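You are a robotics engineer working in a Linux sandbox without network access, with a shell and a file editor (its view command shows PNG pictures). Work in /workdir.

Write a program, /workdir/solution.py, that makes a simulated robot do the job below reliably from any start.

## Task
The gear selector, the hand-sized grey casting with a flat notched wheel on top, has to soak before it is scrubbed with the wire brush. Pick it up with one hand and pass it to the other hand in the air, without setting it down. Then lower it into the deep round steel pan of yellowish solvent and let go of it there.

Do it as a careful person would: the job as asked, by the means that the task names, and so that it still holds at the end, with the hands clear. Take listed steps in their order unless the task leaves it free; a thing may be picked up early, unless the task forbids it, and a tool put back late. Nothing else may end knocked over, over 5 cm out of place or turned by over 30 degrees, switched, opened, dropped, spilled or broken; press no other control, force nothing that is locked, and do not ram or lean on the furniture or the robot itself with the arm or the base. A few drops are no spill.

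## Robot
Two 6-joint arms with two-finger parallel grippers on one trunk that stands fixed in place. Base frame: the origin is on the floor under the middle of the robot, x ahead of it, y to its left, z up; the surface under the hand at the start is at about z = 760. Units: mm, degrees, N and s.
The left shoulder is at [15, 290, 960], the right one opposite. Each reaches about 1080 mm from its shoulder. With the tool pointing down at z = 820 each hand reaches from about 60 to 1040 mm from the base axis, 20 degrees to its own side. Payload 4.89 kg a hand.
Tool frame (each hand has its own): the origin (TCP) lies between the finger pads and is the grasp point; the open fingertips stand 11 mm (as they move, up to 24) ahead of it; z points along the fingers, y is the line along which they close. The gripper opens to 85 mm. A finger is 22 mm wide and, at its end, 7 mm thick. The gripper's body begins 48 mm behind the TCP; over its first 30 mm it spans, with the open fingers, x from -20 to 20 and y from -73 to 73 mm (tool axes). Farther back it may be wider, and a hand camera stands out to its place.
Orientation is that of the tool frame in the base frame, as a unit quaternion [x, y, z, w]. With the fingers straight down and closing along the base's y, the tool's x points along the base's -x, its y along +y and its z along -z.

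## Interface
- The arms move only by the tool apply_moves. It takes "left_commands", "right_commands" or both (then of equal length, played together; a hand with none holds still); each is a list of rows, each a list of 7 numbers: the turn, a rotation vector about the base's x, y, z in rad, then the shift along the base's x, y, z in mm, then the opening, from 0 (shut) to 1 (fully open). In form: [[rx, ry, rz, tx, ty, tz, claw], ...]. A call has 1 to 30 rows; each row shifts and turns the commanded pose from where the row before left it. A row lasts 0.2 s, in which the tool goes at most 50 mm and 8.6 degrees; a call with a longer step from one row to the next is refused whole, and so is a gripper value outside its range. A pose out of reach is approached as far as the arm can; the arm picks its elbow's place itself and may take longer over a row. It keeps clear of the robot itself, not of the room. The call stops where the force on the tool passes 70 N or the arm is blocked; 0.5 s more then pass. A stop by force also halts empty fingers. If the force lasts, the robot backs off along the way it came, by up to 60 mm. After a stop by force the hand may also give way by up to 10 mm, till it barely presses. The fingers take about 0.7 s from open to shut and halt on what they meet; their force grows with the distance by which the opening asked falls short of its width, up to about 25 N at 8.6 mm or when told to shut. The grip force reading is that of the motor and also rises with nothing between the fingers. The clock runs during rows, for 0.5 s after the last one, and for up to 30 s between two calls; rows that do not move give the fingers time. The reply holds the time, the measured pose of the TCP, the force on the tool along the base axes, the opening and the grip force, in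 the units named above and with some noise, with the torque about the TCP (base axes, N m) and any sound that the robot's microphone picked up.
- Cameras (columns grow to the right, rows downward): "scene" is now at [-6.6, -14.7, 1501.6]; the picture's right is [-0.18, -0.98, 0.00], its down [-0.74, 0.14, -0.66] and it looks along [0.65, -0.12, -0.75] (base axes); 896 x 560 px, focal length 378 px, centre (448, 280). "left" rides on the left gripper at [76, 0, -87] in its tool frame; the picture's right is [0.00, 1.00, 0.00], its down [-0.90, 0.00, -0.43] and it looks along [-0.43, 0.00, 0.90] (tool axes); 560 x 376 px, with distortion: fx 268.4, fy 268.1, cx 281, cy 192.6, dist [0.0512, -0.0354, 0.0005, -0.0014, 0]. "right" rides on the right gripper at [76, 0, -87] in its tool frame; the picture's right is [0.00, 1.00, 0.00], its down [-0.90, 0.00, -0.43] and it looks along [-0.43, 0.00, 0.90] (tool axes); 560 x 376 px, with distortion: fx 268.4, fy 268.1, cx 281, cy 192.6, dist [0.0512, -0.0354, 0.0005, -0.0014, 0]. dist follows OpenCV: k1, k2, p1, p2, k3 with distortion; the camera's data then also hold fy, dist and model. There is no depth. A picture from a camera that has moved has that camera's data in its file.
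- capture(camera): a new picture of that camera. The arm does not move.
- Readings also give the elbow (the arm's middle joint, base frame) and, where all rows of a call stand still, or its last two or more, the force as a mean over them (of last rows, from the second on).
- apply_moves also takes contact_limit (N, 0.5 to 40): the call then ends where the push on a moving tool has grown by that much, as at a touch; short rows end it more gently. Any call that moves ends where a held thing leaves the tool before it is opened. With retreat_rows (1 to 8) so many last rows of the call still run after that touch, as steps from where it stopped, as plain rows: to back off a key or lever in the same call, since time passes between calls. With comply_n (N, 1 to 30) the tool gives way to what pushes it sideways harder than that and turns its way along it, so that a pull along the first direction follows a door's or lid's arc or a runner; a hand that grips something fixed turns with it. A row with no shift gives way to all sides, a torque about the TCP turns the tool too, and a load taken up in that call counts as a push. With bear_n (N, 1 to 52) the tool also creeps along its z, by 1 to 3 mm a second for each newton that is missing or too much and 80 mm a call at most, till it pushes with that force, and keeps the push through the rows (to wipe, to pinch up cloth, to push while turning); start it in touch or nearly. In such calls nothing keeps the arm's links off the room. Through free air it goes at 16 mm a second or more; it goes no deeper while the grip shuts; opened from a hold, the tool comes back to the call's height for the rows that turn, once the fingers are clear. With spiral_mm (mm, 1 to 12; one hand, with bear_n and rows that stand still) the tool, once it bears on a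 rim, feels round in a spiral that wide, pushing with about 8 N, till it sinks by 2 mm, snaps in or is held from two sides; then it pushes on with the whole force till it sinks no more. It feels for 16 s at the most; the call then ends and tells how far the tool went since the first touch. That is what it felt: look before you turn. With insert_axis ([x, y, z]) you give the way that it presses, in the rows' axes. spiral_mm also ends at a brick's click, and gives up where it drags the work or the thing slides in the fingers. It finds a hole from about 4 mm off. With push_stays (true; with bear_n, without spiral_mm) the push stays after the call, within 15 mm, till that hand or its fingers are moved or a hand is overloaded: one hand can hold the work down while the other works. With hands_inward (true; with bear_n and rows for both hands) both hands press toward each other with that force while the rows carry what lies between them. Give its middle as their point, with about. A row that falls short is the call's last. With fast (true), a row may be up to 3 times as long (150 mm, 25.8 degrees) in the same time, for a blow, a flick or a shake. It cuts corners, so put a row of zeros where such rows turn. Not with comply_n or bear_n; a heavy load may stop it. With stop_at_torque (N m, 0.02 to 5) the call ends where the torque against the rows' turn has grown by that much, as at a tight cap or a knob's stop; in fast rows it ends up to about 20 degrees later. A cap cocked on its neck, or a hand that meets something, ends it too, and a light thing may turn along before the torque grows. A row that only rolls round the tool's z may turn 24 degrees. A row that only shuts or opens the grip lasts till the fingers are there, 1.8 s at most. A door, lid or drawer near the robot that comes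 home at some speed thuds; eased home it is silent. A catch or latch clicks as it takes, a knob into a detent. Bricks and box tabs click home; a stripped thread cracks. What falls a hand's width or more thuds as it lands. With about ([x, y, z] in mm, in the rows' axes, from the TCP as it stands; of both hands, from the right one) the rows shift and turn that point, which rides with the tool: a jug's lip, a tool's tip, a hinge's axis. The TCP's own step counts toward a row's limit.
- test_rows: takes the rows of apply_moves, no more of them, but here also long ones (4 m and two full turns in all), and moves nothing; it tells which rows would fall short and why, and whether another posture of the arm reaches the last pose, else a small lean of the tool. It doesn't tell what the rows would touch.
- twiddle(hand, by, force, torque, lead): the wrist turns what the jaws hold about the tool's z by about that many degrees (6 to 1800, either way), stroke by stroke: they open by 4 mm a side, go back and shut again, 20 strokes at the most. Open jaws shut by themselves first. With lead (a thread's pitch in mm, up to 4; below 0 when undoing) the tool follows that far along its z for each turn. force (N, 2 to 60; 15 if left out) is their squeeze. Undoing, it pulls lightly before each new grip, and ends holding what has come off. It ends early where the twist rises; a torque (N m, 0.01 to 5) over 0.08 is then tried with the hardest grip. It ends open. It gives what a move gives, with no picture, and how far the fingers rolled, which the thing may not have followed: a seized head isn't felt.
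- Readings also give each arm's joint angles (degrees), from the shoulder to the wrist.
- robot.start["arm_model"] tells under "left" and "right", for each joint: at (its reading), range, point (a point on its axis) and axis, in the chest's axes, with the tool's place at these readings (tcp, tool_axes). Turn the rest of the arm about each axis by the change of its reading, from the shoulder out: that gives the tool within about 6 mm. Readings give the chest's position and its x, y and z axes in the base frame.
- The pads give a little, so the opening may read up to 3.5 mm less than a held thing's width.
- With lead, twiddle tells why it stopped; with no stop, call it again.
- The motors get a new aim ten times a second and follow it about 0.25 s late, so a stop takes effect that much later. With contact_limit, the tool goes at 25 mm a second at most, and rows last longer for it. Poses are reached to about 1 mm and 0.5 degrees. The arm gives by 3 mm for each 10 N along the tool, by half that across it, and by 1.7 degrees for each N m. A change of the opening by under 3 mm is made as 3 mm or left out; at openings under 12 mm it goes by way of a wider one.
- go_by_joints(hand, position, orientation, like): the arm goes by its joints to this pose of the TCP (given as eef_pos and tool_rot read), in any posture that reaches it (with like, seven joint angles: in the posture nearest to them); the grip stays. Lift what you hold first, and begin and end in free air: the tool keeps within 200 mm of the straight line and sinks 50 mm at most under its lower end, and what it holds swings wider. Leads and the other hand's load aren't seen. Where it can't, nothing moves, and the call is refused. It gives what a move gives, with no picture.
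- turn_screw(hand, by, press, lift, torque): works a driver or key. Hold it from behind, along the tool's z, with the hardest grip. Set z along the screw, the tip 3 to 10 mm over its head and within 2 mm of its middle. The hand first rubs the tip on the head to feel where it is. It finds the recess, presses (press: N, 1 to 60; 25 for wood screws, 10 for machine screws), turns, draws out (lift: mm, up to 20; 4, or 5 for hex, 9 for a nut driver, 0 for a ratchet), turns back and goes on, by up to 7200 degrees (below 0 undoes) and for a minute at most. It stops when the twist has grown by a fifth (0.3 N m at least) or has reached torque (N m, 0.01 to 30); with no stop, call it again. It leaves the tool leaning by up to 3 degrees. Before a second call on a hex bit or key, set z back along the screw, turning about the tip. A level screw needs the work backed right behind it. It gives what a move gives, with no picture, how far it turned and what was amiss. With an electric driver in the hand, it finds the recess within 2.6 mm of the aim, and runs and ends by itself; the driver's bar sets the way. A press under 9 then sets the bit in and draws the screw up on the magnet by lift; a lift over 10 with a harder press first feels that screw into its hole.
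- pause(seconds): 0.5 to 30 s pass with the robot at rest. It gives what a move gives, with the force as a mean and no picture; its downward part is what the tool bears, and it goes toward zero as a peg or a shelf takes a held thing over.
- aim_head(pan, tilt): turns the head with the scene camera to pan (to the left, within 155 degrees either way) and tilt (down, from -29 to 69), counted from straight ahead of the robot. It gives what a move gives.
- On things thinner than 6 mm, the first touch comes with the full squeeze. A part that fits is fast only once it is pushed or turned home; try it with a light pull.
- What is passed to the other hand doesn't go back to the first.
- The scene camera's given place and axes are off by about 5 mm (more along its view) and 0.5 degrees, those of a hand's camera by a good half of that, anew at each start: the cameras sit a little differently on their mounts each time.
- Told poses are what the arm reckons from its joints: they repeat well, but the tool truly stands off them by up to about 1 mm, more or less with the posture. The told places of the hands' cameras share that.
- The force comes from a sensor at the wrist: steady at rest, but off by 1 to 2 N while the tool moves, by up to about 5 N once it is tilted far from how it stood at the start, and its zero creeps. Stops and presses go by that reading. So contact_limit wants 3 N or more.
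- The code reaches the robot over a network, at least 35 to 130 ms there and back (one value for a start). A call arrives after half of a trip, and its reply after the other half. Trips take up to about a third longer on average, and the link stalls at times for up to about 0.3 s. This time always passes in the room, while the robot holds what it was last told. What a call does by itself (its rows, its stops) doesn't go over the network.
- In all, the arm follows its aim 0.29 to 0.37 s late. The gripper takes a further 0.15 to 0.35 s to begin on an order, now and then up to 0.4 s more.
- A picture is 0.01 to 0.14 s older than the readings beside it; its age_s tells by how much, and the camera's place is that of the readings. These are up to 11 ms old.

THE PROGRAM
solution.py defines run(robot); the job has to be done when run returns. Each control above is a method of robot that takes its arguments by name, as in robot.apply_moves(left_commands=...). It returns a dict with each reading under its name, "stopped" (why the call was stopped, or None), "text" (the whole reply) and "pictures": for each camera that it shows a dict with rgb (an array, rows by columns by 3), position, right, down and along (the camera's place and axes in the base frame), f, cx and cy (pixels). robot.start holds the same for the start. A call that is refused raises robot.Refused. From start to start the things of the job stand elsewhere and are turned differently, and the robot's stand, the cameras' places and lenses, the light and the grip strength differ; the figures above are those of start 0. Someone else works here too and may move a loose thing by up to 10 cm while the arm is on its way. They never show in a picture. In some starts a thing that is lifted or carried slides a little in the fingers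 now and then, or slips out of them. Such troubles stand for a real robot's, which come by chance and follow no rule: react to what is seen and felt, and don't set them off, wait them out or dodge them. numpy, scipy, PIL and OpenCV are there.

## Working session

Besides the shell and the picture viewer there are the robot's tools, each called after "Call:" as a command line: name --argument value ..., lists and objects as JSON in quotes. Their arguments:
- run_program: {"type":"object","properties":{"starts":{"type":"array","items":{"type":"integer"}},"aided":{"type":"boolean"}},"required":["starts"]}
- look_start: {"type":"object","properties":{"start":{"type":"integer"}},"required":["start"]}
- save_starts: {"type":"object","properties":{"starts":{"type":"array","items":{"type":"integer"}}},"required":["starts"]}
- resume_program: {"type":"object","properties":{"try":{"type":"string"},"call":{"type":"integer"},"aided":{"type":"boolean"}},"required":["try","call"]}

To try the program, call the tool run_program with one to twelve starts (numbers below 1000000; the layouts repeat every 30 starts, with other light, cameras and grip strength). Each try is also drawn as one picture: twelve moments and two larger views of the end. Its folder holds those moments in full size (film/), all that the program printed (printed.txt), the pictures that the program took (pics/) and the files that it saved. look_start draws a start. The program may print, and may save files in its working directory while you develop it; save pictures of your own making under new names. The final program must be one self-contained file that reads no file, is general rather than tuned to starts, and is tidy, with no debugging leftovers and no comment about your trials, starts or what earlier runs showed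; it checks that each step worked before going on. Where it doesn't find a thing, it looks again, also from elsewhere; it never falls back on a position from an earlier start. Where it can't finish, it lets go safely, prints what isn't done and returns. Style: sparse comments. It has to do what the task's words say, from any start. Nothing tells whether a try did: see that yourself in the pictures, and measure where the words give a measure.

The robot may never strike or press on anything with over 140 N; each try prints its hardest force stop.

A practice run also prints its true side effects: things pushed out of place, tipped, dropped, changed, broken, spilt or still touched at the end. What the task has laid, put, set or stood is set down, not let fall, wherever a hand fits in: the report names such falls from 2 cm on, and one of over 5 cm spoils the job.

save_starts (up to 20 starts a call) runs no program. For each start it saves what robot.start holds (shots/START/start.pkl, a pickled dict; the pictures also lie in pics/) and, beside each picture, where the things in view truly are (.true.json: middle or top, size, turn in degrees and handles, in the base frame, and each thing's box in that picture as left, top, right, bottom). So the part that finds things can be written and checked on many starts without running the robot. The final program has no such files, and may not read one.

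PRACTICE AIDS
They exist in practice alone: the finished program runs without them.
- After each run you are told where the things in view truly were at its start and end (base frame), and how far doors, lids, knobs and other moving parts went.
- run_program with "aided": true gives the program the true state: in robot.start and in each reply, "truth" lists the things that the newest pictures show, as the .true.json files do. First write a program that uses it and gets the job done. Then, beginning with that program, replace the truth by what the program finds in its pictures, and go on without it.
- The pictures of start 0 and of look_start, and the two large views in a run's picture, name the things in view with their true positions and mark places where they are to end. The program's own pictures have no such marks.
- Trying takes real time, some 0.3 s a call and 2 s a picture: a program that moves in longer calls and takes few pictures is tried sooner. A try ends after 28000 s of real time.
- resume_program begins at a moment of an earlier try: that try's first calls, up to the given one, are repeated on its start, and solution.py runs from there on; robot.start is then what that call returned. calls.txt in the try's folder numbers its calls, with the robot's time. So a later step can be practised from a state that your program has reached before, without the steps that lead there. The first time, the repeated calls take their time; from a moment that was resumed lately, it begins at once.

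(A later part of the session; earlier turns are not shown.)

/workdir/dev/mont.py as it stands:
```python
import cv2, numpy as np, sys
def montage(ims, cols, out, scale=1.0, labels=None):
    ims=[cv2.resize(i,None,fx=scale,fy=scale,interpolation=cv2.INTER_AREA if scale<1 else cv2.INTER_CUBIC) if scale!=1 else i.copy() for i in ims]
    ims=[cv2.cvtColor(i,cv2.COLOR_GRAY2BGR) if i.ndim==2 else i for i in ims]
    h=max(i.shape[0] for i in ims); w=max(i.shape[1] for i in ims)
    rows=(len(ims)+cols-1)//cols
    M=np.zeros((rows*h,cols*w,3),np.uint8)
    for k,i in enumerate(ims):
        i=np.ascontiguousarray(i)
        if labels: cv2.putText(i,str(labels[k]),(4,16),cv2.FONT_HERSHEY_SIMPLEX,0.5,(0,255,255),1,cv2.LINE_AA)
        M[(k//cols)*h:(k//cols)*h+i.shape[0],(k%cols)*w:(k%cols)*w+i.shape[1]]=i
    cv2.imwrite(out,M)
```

View /workdir/view/a.png

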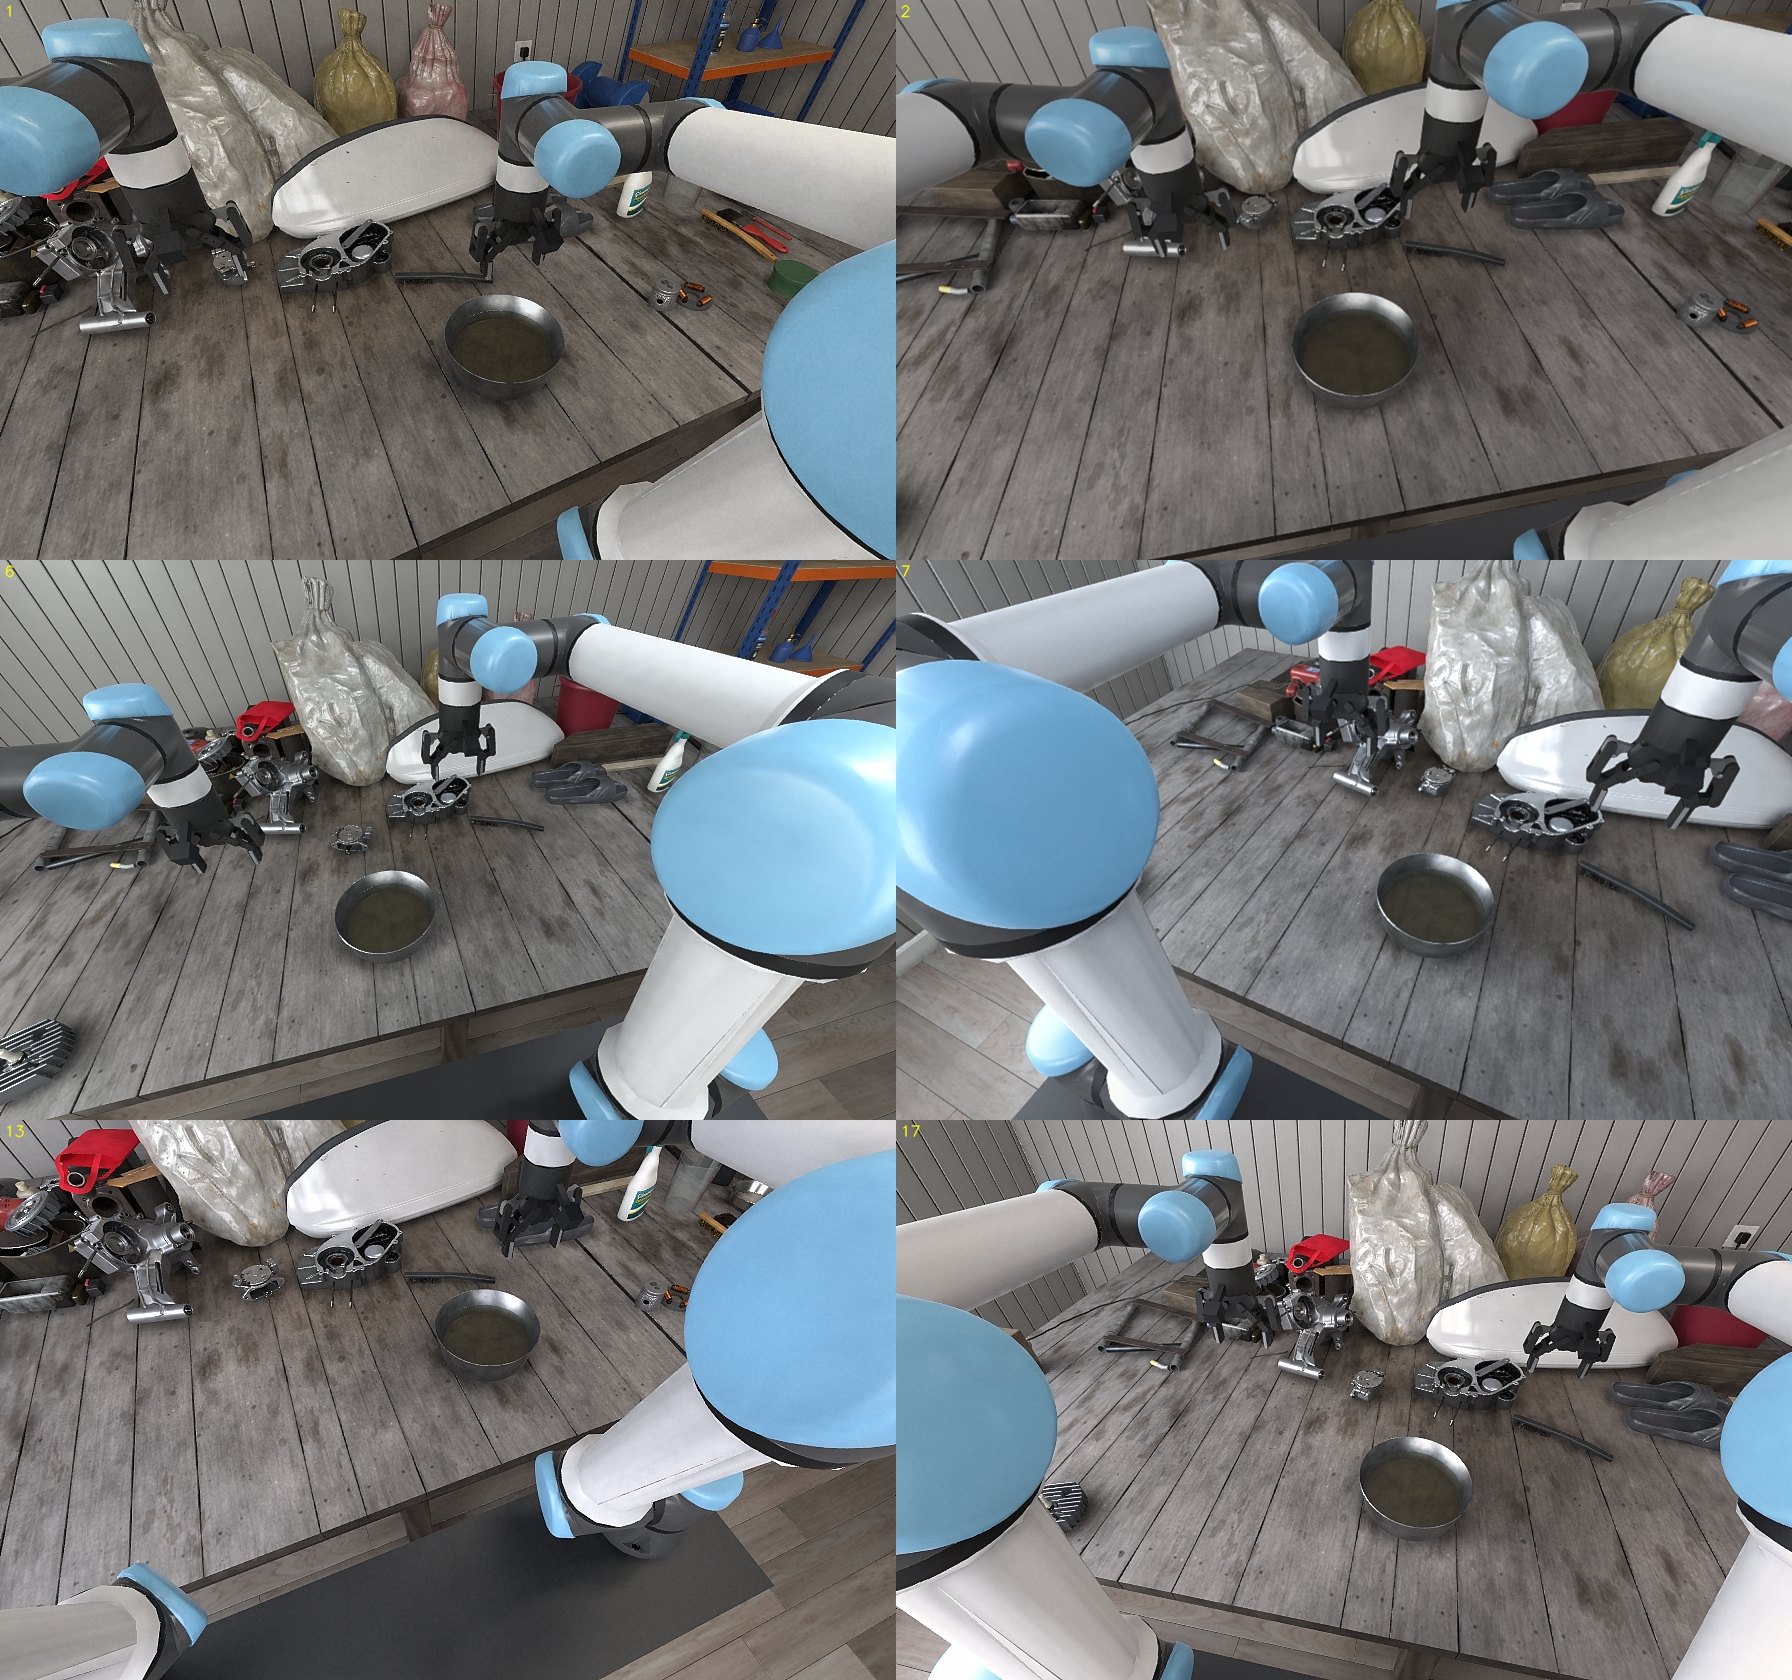

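Call:
save_starts --starts '[20,21,22,23,24,25,26,27,28,29]'

```text
shots/20: start.pkl, pics/000_scene.true.json, pics/000_right.true.json, pics/000_left.true.json
shots/21: start.pkl, pics/000_scene.true.json, pics/000_right.true.json, pics/000_left.true.json
shots/22: start.pkl, pics/000_scene.true.json, pics/000_right.true.json, pics/000_left.true.json
shots/23: start.pkl, pics/000_scene.true.json, pics/000_right.true.json, pics/000_left.true.json
shots/24: start.pkl, pics/000_scene.true.json, pics/000_right.true.json, pics/000_left.true.json
shots/25: start.pkl, pics/000_scene.true.json, pics/000_right.true.json, pics/000_left.true.json
shots/26: start.pkl, pics/000_scene.true.json, pics/000_right.true.json, pics/000_left.true.json
shots/27: start.pkl, pics/000_scene.true.json, pics/000_right.true.json, pics/000_left.true.json
shots/28: start.pkl, pics/000_scene.true.json, pics/000_right.true.json, pics/000_left.true.json
shots/29: start.pkl, pics/000_scene.true.json, pics/000_right.true.json, pics/000_left.true.json
```

```bash
cd /workdir && python3 -c "
import json,pickle,sys
sys.path.insert(0,'dev')
from mont import *
ims=[];lab=[]
for i in range(30):
    s=pickle.load(open(f'shots/{i}/start.pkl','rb'))
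    t=json.load(open(f'shots/{i}/pics/000_scene.true.json'))['things']
    d={o['name']:o for o in t}
    g=d['gear selector'];p=d['parts wash pan']
    print(i,g['centre'],g['yaw'],p['centre'],d.get('wire brush',{}).get('centre'),'L',s['left_eef_pos'],'R',s['right_eef_pos'], s['pictures']['left']['f'], s['pictures']['left']['rgb'].shape, s['left_joint angles'])
    t=json.load(open(f'shots/{i}/pics/000_left.true.json'))['things']
    g=[o for o in t if o['name']=='gear selector'][0]
    b=g.get('box')
    if b:
        im=cv2.imread(f'shots/{i}/pics/000_left.png')
        c=((b[0]+b[2])/2,(b[1]+b[3])/2)
        ims.append(cv2.getRectSubPix(im,(90,90),c));lab.append(f'{i} {g[\"yaw\"]}')
montage(ims,6,'view/a.png',3,lab)
"
```

```text
0 [820.0, 148.0, 788.0] -163.0 [567.0, -186.0, 798.0] [794.0, -314.0, 775.0] L [549.5, 109.0, 1065.3] R [624.4, -413.2, 1135.7] 268.4 (376, 560, 3) [19.1, 10.7, 0.0, 89.6, 100.3, 90.0, 19.1]
1 [1029.0, 120.0, 788.0] 6.0 [521.0, -379.0, 798.0] [794.0, -364.0, 775.0] L [553.5, 86.4, 1118.4] R [479.9, -353.6, 1052.6] 268.4 (376, 560, 3) [21.1, 12.1, 0.0, 80.2, 92.2, 90.0, 21.0]
2 [974.0, 55.0, 788.0] 130.0 [485.0, -116.0, 798.0] [744.0, -414.0, 775.0] L [544.9, 132.1, 1057.9] R [505.8, -240.4, 1110.1] 268.4 (376, 560, 3) [17.0, 8.7, 0.0, 93.2, 101.9, 90.0, 16.9]
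3 [778.0, 282.0, 788.0] 3.0 [568.0, -214.0, 798.0] [794.0, -314.0, 775.0] L [534.7, 167.4, 1058.0] R [589.5, -300.6, 1088.7] 268.4 (376, 560, 3) [13.6, 5.1, 0.0, 97.2, 102.3, 89.9, 13.6]
4 [819.0, 147.0, 788.0] 41.0 [521.0, -129.0, 798.0] None L [580.4, 274.7, 1080.3] R [513.9, -224.2, 1149.7] 268.4 (376, 560, 3) [1.2, 4.8, 0.0, 94.1, 99.0, 90.0, 1.2]
5 [805.0, 78.0, 788.0] 144.0 [539.0, -69.0, 798.0] [794.0, -414.0, 775.0] L [587.2, 229.3, 1108.2] R [586.3, -228.8, 1048.0] 268.4 (376, 560, 3) [6.0, 7.2, 0.0, 87.4, 94.6, 90.0, 6.0]
6 [819.0, 92.0, 788.0] -108.0 [501.0, 12.0, 798.0] None L [493.9, 264.3, 1065.8] R [583.0, -183.0, 1134.1] 268.4 (376, 560, 3) [2.8, -5.9, 0.0, 106.9, 101.0, 90.1, 2.9]
7 [1021.0, 193.0, 788.0] 161.0 [567.0, 90.0, 798.0] None L [569.1, 289.8, 1140.1] R [541.4, -144.5, 1151.4] 268.4 (376, 560, 3) [-0.4, 2.1, 0.0, 88.2, 90.4, 89.9, -0.4]
8 [908.0, 106.0, 788.0] -75.0 [453.0, -131.0, 798.0] [744.0, -364.0, 775.0] L [536.1, 164.0, 1127.9] R [589.2, -290.1, 1121.0] 268.4 (376, 560, 3) [13.9, 4.3, 0.0, 87.8, 92.1, 90.1, 13.9]
9 [738.0, 99.0, 788.0] 79.0 [480.0, -30.0, 798.0] None L [521.8, 204.5, 1071.4] R [526.3, -192.4, 1142.5] 268.4 (376, 560, 3) [9.7, 0.8, 0.0, 99.7, 100.5, 90.0, 9.7]
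10 [847.0, 216.0, 788.0] 80.0 [607.0, -287.0, 798.0] [844.0, -364.0, 775.0] L [553.7, 86.6, 1119.9] R [629.0, -478.4, 1123.6] 268.4 (376, 560, 3) [21.0, 12.1, 0.0, 79.8, 91.8, 89.9, 21.1]
11 [778.0, 133.0, 788.0] 88.0 [499.0, -22.0, 798.0] [744.0, -364.0, 775.0] L [565.5, 268.0, 1071.7] R [541.0, -146.3, 1092.1] 268.4 (376, 560, 3) [2.0, 3.3, 0.0, 97.1, 100.4, 90.0, 2.0]
12 [834.0, 94.0, 788.0] -154.0 [626.0, -295.0, 798.0] [844.0, -364.0, 775.0] L [548.2, 117.3, 1127.8] R [645.8, -452.5, 1064.4] 268.4 (376, 560, 3) [18.3, 9.0, 0.0, 82.5, 91.5, 90.0, 18.3]
13 [952.0, 118.0, 788.0] -72.0 [544.0, -353.0, 798.0] [794.0, -364.0, 775.0] L [436.5, 513.1, 1051.3] R [490.0, -392.6, 1064.9] 268.4 (376, 560, 3) [-34.1, -16.6, 0.0, 117.5, 100.9, 90.0, -34.1]
14 [869.0, 91.0, 788.0] 169.0 [607.0, -207.0, 798.0] [844.0, -364.0, 775.0] L [543.3, 141.1, 1099.0] R [539.1, -362.7, 1059.5] 268.4 (376, 560, 3) [16.1, 7.0, 0.0, 89.0, 96.1, 90.0, 16.2]
15 [975.0, 49.0, 788.0] -178.0 [453.0, -290.0, 798.0] [744.0, -414.0, 775.0] L [550.1, 107.7, 1053.0] R [560.9, -410.3, 1066.9] 268.4 (376, 560, 3) [19.2, 11.2, 0.0, 90.9, 102.1, 90.0, 19.2]
16 [876.0, 91.0, 788.0] 28.0 [609.0, -188.0, 798.0] None L [544.0, 135.3, 1104.5] R [544.7, -299.5, 1117.5] 268.4 (376, 560, 3) [16.6, 7.4, 0.0, 87.8, 95.1, 90.0, 16.6]
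17 [883.0, 101.0, 788.0] 157.0 [543.0, -45.0, 798.0] [794.0, -414.0, 775.0] L [583.2, 312.0, 1111.1] R [695.3, -287.6, 1048.7] 268.4 (376, 560, 3) [-2.8, 3.6, 0.0, 90.9, 94.5, 90.0, -2.8]
18 [983.0, 105.0, 788.0] -73.0 [576.0, -24.0, 798.0] None L [522.9, 203.3, 1129.9] R [523.4, -200.0, 1113.7] 268.4 (376, 560, 3) [9.9, 0.2, 0.0, 91.7, 92.0, 90.0, 9.9]
19 [824.0, 80.0, 788.0] -4.0 [520.0, -342.0, 798.0] [744.0, -364.0, 775.0] L [474.3, -4.6, 1134.2] R [502.3, -365.7, 1077.7] 268.4 (376, 560, 3) [32.6, 11.6, 0.0, 78.4, 90.0, 90.0, 32.6]
20 [874.0, 189.0, 788.0] -158.0 [535.0, -254.0, 798.0] [744.0, -314.0, 775.0] L [543.3, 138.8, 1117.2] R [614.2, -311.9, 1121.1] 268.4 (376, 560, 3) [16.3, 6.9, 0.0, 86.4, 93.4, 90.0, 16.3]
21 [926.0, 120.0, 788.0] 56.0 [576.0, -13.0, 798.0] [794.0, -364.0, 775.0] L [520.5, 208.1, 1066.4] R [551.0, -231.8, 1049.6] 268.4 (376, 560, 3) [9.3, 0.5, 0.0, 100.8, 101.4, 90.0, 9.3]
22 [1048.0, 197.0, 788.0] 95.0 [600.0, -221.0, 798.0] None L [414.8, 576.7, 1097.3] R [527.8, -312.9, 1126.4] 268.4 (376, 560, 3) [-44.0, -17.4, 0.0, 111.2, 93.8, 90.1, -44.1]
23 [890.0, 104.0, 788.0] -167.0 [635.0, -372.0, 798.0] None L [473.5, 26.8, 1137.3] R [484.8, -343.7, 1135.1] 268.4 (376, 560, 3) [29.9, 8.4, 0.0, 81.8, 90.3, 89.9, 30.0]
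24 [833.0, 92.0, 788.0] 23.0 [477.0, -212.0, 798.0] [744.0, -414.0, 775.0] L [548.7, 116.1, 1060.3] R [533.5, -339.1, 1047.9] 268.4 (376, 560, 3) [18.4, 10.2, 0.0, 91.0, 101.2, 90.0, 18.4]
25 [1034.0, 103.0, 788.0] -5.0 [533.0, -363.0, 798.0] [794.0, -364.0, 775.0] L [446.8, 507.4, 1135.5] R [519.0, -388.0, 1061.5] 268.4 (376, 560, 3) [-32.6, -16.3, 0.0, 104.9, 88.7, 89.9, -32.5]
26 [887.0, 144.0, 788.0] -26.0 [540.0, -248.0, 798.0] None L [549.0, 111.7, 1068.8] R [495.3, -261.7, 1102.8] 268.4 (376, 560, 3) [18.8, 10.3, 0.0, 89.6, 99.9, 90.0, 18.8]
27 [965.0, 211.0, 788.0] -17.0 [615.0, 87.0, 798.0] None L [524.1, 409.3, 1149.6] R [544.1, -132.1, 1083.6] 268.4 (376, 560, 3) [-15.5, -6.4, 0.0, 95.0, 88.6, 90.0, -15.5]
28 [870.0, 88.0, 788.0] 164.0 [536.0, -251.0, 798.0] [794.0, -364.0, 775.0] L [411.6, 546.7, 1100.6] R [579.8, -348.8, 1093.0] 268.4 (376, 560, 3) [-40.8, -19.6, 0.0, 112.2, 92.6, 90.0, -40.8]
29 [936.0, 162.0, 788.0] 12.0 [628.0, 39.0, 798.0] None L [619.0, 379.6, 1098.4] R [531.1, -179.2, 1085.1] 268.4 (376, 560, 3) [-9.7, 7.3, 0.0, 88.7, 96.0, 90.0, -9.7]
```

View /workdir/view/a.png

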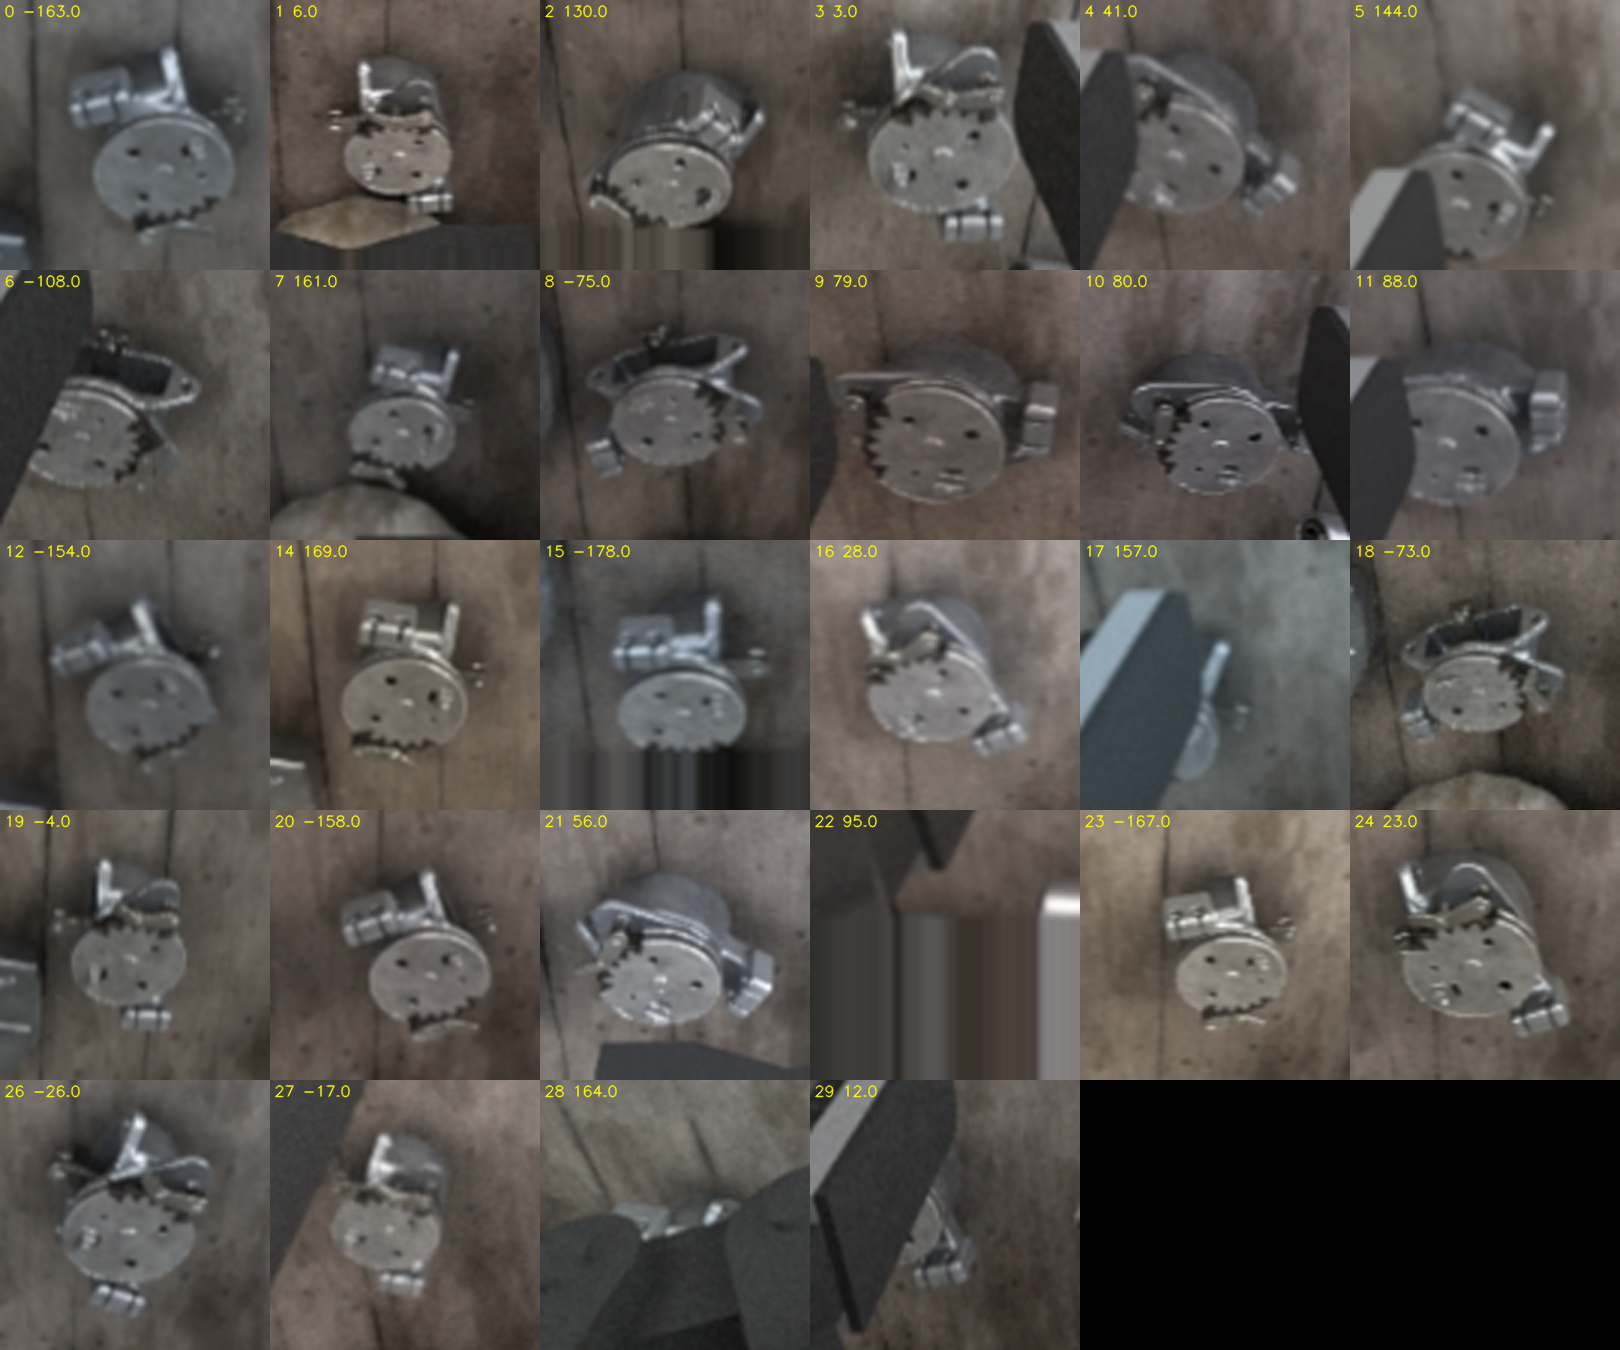

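```bash
cd /workdir && cat > dev/base.py <<'E'
import numpy as np, cv2, pickle, json
from scipy.spatial.transform import Rotation as Rot
DOWN=np.array([[-1.,0,0],[0,1,0],[0,0,-1]])
def rz(a): return Rot.from_euler('z',a,degrees=True).as_matrix()
def ry(a): return Rot.from_euler('y',a,degrees=True).as_matrix()
def rx(a): return Rot.from_euler('x',a,degrees=True).as_matrix()
class Bot:
    def __init__(s,robot):
        s.r=robot; s.last=robot.start; s.claw={'left':1.0,'right':1.0}; s.log=[]
    def pose(s,h):
        return np.array(s.last[h+'_eef_pos'],float),Rot.from_quat(s.last[h+'_tool_rot']).as_matrix()
    def rows(s,h,p,R,step=45.,turn=8.,n=None):
        p0,R0=s.pose(h)
        rv=Rot.from_matrix(R@R0.T).as_rotvec(); d=np.asarray(p,float)-p0
        if n is None: n=int(max(1,np.ceil(np.linalg.norm(d)/step),np.ceil(np.degrees(np.linalg.norm(rv))/turn)))
        return [[*map(float,rv/n),*map(float,d/n),s.claw[h]]]*n
    def move(s,h,p,R,step=45.,turn=8.,**kw):
        rows=s.rows(h,p,R,step,turn)
        for i in range(0,len(rows),30):
            s.last=s.r.apply_moves(**{h+'_commands':rows[i:i+30]},**kw)
            if s.last['stopped']: print('STOP',s.last['stopped']); break
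        q,Q=s.pose(h)
        print(h,'->',np.round(p,1),'err',np.round(q-p,1),np.round(np.degrees(Rot.from_matrix(Q@R.T).magnitude()),1),s.last[h+'_joint angles'],'F',s.last[h+'_wrist_force'])
        return s.last
    def grip(s,h,c,n=1):
        s.claw[h]=c
        s.last=s.r.apply_moves(**{h+'_commands':[[0,0,0,0,0,0,c]]*n})
        print(h,'grip',c,s.last[h+'_width'],s.last[h+'_finger_force'],s.last[h+'_wrist_force'],s.last[h+'_torque'],s.last['stopped'])
    def snap(s,cam,tag=''):
        r=s.r.capture(camera=cam)
        pic=r['pictures'][cam]
        s.log.append(dict(tag=tag,cam=cam,pic=pic,truth=r.get('truth'),state={k:v for k,v in s.last.items() if k!='pictures'}))
        return pic
    def save(s,name='log.pkl'):
        pickle.dump(s.log,open(name,'wb'))
def thing(r,name):
    t=r['truth']
    if isinstance(t,dict): t=t.get('things',t)
    for o in t:
        if o['name']==name: return o
CAM=np.array([76.,0,-87]); ALONG=np.array([-0.431,0,0.9024])
E
cat dev/base.py > solution.py; cat >> solution.py <<'E'
def run(robot):
    b=Bot(robot)
    print(robot.start['truth'])
    g=thing(robot.start,'gear selector')
    c=np.array(g['centre'],float)
    b.move('right',[520,-450,1100],DOWN)
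    print(b.last['text']); print(b.last.keys(), b.last['pictures'].keys())
    def view(az,tilt,d,tag):
        R=rz(az)@ry(-tilt)@DOWN
        cam=c-R@ALONG*d
        b.move('left',cam-R@CAM,R)
        b.snap('left',tag)
    view(0,-25.5,330,'top330')
    view(0,-25.5,230,'top230')
    for az in (0,45,90,135,):
        view(az,0,230,f'a{az}')
    for az in (90,0,-45,-90,-135):
        view(az,0,230,f'a{az}')
    view(-90,10,260,'x')
    for az in (-90,-45,0,30):
        view(az,30,240,f'l{az}')
    view(0,0,330,'end')
    b.save()
E
```

```text
(no output)
```

Call:
run_program --starts '[9]' --aided true

```text
start 9: the program ran to its end; ended at 37 s after 35 calls; force stops 0; side effects: none; picture: runs/003_start9/film.png
truly, at the start (base frame, mm): gear selector middle [738.0, 99.0, 788.0], turned 79.0 degrees; parts wash pan middle [480.0, -30.0, 798.0], turned 126.0 degrees; roller lever middle [717.0, 59.0, 814.0], turned to 0.1 degrees (shut 0.0, open 18.0); selector wheel middle [744.0, 98.0, 807.0], turned to 0.0 degrees (shut -36.0, open 36.0)
truly, at the end (base frame, mm): gear selector middle [738.0, 99.0, 788.0], turned 79.0 degrees; parts wash pan middle [480.0, -30.0, 798.0], turned 126.0 degrees; roller lever middle [717.0, 59.0, 814.0], turned to 0.1 degrees (shut 0.0, open 18.0); lever roller middle [733.0, 59.0, 811.0], turned to 0.1 degrees (shut 0.0, open 360.0); selector wheel middle [744.0, 98.0, 807.0], turned to 0.0 degrees (shut -36.0, open 36.0); wire brush middle [744.0, -414.0, 775.0], turned 68.0 degrees; flywheel side crankcase middle [861.0, -184.0, 789.0], turned -90.0 degrees; swing arm crankcase middle [995.0, 296.0, 870.0], turned -90.0 degrees
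truly, parts that move: roller lever turns from 0 (shut) to 18 (open) degrees: 0.1 at the start, 0.1 to 0.1 on the way, 0.1 at the end; selector wheel turns from -36 (shut) to 36 (open) degrees: 0 at the start, 0 to 0 on the way, 0 at the end; lever roller turns from 0 (shut) to 360 (open) degrees: 0.1 at the start, 0.1 to 0.1 on the way, 0.1 at the end
.0], [0.0001, 1.0, 0.0001], [0.0, -0.0001, 1.0]]
head pan, tilt: [16.3, 59.5]
dict_keys(['stopped', 'text', 'clock', 'left_eef_pos', 'left_tool_rot', 'left_wrist_force', 'left_torque', 'left_width', 'left_finger_force', 'left_joint angles', 'left_elbow', 'right_eef_pos', 'right_tool_rot', 'right_wrist_force', 'right_torque', 'right_width', 'right_finger_force', 'right_joint angles', 'right_elbow', "right joints allow a turn about the tool's z of", 'chest position', 'chest axes', 'head pan, tilt', 'truth', 'pictures']) dict_keys([])
left -> [ 769.    99.  1006.8] err [-11.    4.4   1.6] 1.3 [12.6, 65.3, 0.0, 5.1, 46.8, 84.7, 11.3] F [-0.6, 0.7, 1.0]
left -> [769.   99.  906.8] err [ 0.5  0.2 -0.1] 0.2 [12.7, 64.0, 0.0, 22.9, 62.0, 84.6, 11.7] F [-1.0, 0.9, 1.5]
left -> [714.9  99.  908.6] err [-0.3 -0.5  0.2] 0.3 [15.5, 36.9, 0.0, 75.4, 112.1, 89.9, 15.7] F [0.5, 0.2, 0.1]
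left -> [721.6  82.6 908.6] err [0.6 0.2 0.3] 0.4 [16.7, 38.6, 0.0, 72.6, 111.3, 90.2, 61.6] F [0.0, 0.5, 0.0]
left -> [738.   75.9 908.6] err [-0.6  0.1 -0.2] 0.1 [16.8, 40.8, 0.0, 68.8, 109.8, 90.0, 106.6] F [-0.4, 0.4, 0.3]
left -> [754.4  82.6 908.6] err [-0.1 -0.2  0. ] 0.2 [16.0, 42.6, 0.0, 65.6, 108.3, 90.0, 151.1] F [0.0, 0.5, 0.1]
left -> [738.   75.9 908.6] err [-0.2 -0.3 -0.2] 0.3 [16.8, 41.0, 0.0, 68.4, 109.3, 89.9, 106.4] F [0.1, 0.3, 0.0]
left -> [714.9  99.  908.6] err [0.2 0.4 0. ] 0.1 [15.4, 36.8, 0.0, 75.7, 112.5, 89.9, 15.4] F [-0.1, 0.1, 0.1]
left -> [721.6 115.4 908.6] err [ 0.6  0.8 -0.1] 0.4 [14.2, 36.7, 0.0, 75.8, 112.6, 90.3, -30.7] F [-0.2, 0.2, 0.3]
left -> [738.  122.1 908.6] err [-1.   0.1 -0.5] 0.3 [13.2, 38.2, 0.0, 73.4, 111.6, 89.7, -76.7] F [-0.7, 0.0, 0.5]
left -> [754.4 115.4 908.6] err [ 0.3 -0.4  0.3] 0.4 [13.6, 40.8, 0.0, 68.7, 109.4, 90.1, -121.7] F [-0.3, 0.4, 0.5]
left -> [738.  160.1 927.1] err [-0.1  0.2 -0.4] 0.2 [6.9, 33.8, 0.0, 78.7, 113.8, 79.9, -82.9] F [-0.2, -0.3, 0.1]
left -> [738.  187.6 886.5] err [0.3 0.6 0.4] 0.4 [-1.8, 34.9, 0.0, 87.4, 121.1, 60.4, -92.2] F [-0.9, -0.5, 0.1]
left -> [675.4 161.6 886.5] err [-0.2 -0.4  0. ] 0.5 [4.2, 25.5, 0.0, 111.9, 161.4, 71.0, -36.3] F [0.5, -1.6, -0.3]
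left -> [649.4  99.  886.5] err [-0.4  0.3 -0.9] 0.5 [20.7, 27.7, 0.0, 109.8, 166.2, 100.1, 17.7] F [0.8, -1.2, -0.2]
left -> [661.3  54.7 886.5] err [ 0.7 -0.8  0.7] 0.3 [28.8, 34.1, 0.0, 94.2, 144.9, 115.2, 55.4] F [1.5, -0.6, -0.1]
left -> [671.8  99.  998.8] err [-0.6  0.8 -0.9] 0.3 [16.4, 27.5, 0.0, 76.8, 104.5, 90.0, 16.6] F [-0.1, 0.1, 0.1]
```

```bash
cd /workdir && ls runs/003_start9 runs/003_start9/pics; head -c 3500 runs/003_start9/printed.txt; python3 -c "
import pickle,sys
sys.path.insert(0,'dev')
from mont import *
L=pickle.load(open('runs/003_start9/log.pkl','rb'))
ims=[l['pic']['rgb'][...,::-1][110:280,196:366] for l in L]
montage(ims[:12],4,'view/a.png',2.6,[l['tag'] for l in L])
montage(ims[12:],2,'view/b.png',4,[l['tag'] for l in L][12:])
"
```

```text
runs/003_start9:
calls.txt
film
film.png
log.pkl
pics
printed.txt
solution.py

runs/003_start9/pics:
000_left.json
000_left.png
000_right.json
000_right.png
000_scene.json
000_scene.png
003_left.json
003_left.png
006_left.json
006_left.png
008_left.json
008_left.png
010_left.json
010_left.png
013_left.json
013_left.png
015_left.json
015_left.png
017_left.json
017_left.png
020_left.json
020_left.png
022_left.json
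022_left.png
024_left.json
024_left.png
027_left.json
027_left.png
029_left.json
029_left.png
031_left.json
031_left.png
034_left.json
034_left.png
036_left.json
036_left.png
038_left.json
038_left.png
041_left.json
041_left.png
[{'name': 'gear selector', 'centre': [738.0, 99.0, 788.0], 'size': [122.0, 72.0, 57.0], 'yaw': 79.0, 'tilt': 0, 'foot_top_z': [760.0, 817.0]}, {'name': 'parts wash pan', 'centre': [480.0, -30.0, 798.0], 'size': [240.0, 234.0, 76.0], 'yaw': 126.0, 'tilt': 0, 'foot_top_z': [760.0, 836.0]}, {'name': 'roller lever', 'centre': [717.0, 59.0, 814.0], 'moves': 'turns', 'axis': [0.0, 0.0, -1.0], 'pivot': [710.0, 61.0, 810.0], 'now': 0.1, 'shut_open': [0.0, 18.0]}, {'name': 'selector wheel', 'centre': [744.0, 98.0, 807.0], 'handles': [[740.0, 98.0, 810.0]], 'moves': 'turns', 'axis': [0.0, 0.0, 1.0], 'pivot': [740.0, 98.0, 810.0], 'now': 0.0, 'shut_open': [-36.0, 36.0]}]
right -> [ 520 -450 1100] err [ 0.1 -0.2 -0.2] 0.2 [-20.7, -6.6, 0.0, 102.5, 95.9, 89.8, -20.7] F [-0.3, -0.2, -0.7]
clock: 2.0
left_eef_pos: [521.8, 204.4, 1071.4]
left_tool_rot: [0.0, 1.0, 0.0, 0.0]
left_wrist_force: [0.0, -0.5, 0.1]
left_torque: [0.07, 0.0, 0.0]
left_width: 85.2
left_finger_force: 0.1
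left_joint angles: [9.7, 0.8, 0.0, 99.7, 100.5, 90.0, 9.7]
left_elbow: [64.9, 411.9, 1385.1]
right_eef_pos: [520.1, -450.2, 1099.8]
right_tool_rot: [0.0, 1.0, 0.002, 0.0]
right_wrist_force: [-0.3, -0.2, -0.7]
right_torque: [0.0, -0.03, -0.01]
right_width: 85.2
right_finger_force: 0.1
right_joint angles: [-20.7, -6.6, 0.0, 102.5, 95.9, 89.8, -20.7]
right_elbow: [17.0, -395.9, 1382.1]
right joints allow a turn about the tool's z of: [190.0, -150.0]
chest position: [-0.1, -0.0, 959.9]
chest axes: [[1.0, -0.0001, 0.0], [0.0001, 1.0, 0.0001], [0.0, -0.0001, 1.0]]
head pan, tilt: [16.3, 59.5]
dict_keys(['stopped', 'text', 'clock', 'left_eef_pos', 'left_tool_rot', 'left_wrist_force', 'left_torque', 'left_width', 'left_finger_force', 'left_joint angles', 'left_elbow', 'right_eef_pos', 'right_tool_rot', 'right_wrist_force', 'right_torque', 'right_width', 'right_finger_force', 'right_joint angles', 'right_elbow', "right joints allow a turn about the tool's z of", 'chest position', 'chest axes', 'head pan, tilt', 'truth', 'pictures']) dict_keys([])
left -> [ 769.    99.  1006.8] err [-11.    4.4   1.6] 1.3 [12.6, 65.3, 0.0, 5.1, 46.8, 84.7, 11.3] F [-0.6, 0.7, 1.0]
left -> [769.   99.  906.8] err [ 0.5  0.2 -0.1] 0.2 [12.7, 64.0, 0.0, 22.9, 62.0, 84.6, 11.7] F [-1.0, 0.9, 1.5]
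left -> [714.9  99.  908.6] err [-0.3 -0.5  0.2] 0.3 [15.5, 36.9, 0.0, 75.4, 112.1, 89.9, 15.7] F [0.5, 0.2, 0.1]
left -> [721.6  82.6 908.6] err [0.6 0.2 0.3] 0.4 [16.7, 38.6, 0.0, 72.6, 111.3, 90.2, 61.6] F [0.0, 0.5, 0.0]
left -> [738.   75.9 908.6] err [-0.6  0.1 -0.2] 0.1 [16.8, 40.8, 0.0, 68.8, 109.8, 90.0, 106.6] F [-0.4, 0.4, 0.3]
left -> [754.4  82.6 908.6] err [-0.1 -0.2  0. ] 0.2 [16.0, 42.6, 0.0, 65.6, 108.3, 90.0, 151.1] F [0.0, 0.5, 0.1]
left -> [738.   75.9 908.6] err [-0.2 -0.3 -0.2] 0.3 [16.8, 41.0, 0.0, 68.4, 109.3, 89.9, 106.4] F [0.1, 0.3, 0.0]
left -> [714.9  99.  908.6] err [0.2 0.4 0. ] 0.1 [15.4, 36.8, 0.0, 75.7, 112.5, 89.9, 15.4] F [-0.1, 0.1, 0.1]
left -> [721.6 115.4 908.6] err [ 0.6  0.8 -0.1] 0.4 [14.2, 36.7, 0.0, 75.8, 112.6, 90.3, -30.7] F [-0.2, 0.2, 0.3]
left -> [738.  122.1 908.6] err [-1.   0.1 -0.5] 0.3 [13.2, 38.2, 0.0, 73.4, 111.6, 89.7, -76.7] F [-0.7, 0.0, 0.5]
left -> [754.4 115.4 908.6] err [ 0.3 -0.4  0.3] 0.4 [13.6, 40.8, 0.0, 68.7, 109.4, 90.1, -121.7] F [-0.3, 0.4, 0.5]
left -> [738.  160.1 927.1] err [-0.1  0.2 -0.4] 0.2 [6.9, 33.8, 0.0, 78.7, 113.8, 79.9, -82.9] F [-0.2, -0.3, 0.1]
left -> [738.  187.6 886.5] err [0.3 0.6 0.4] 0.4 [-1.8, 34.9, 0.0, 87.4, 121.1, 60.4, -92
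```

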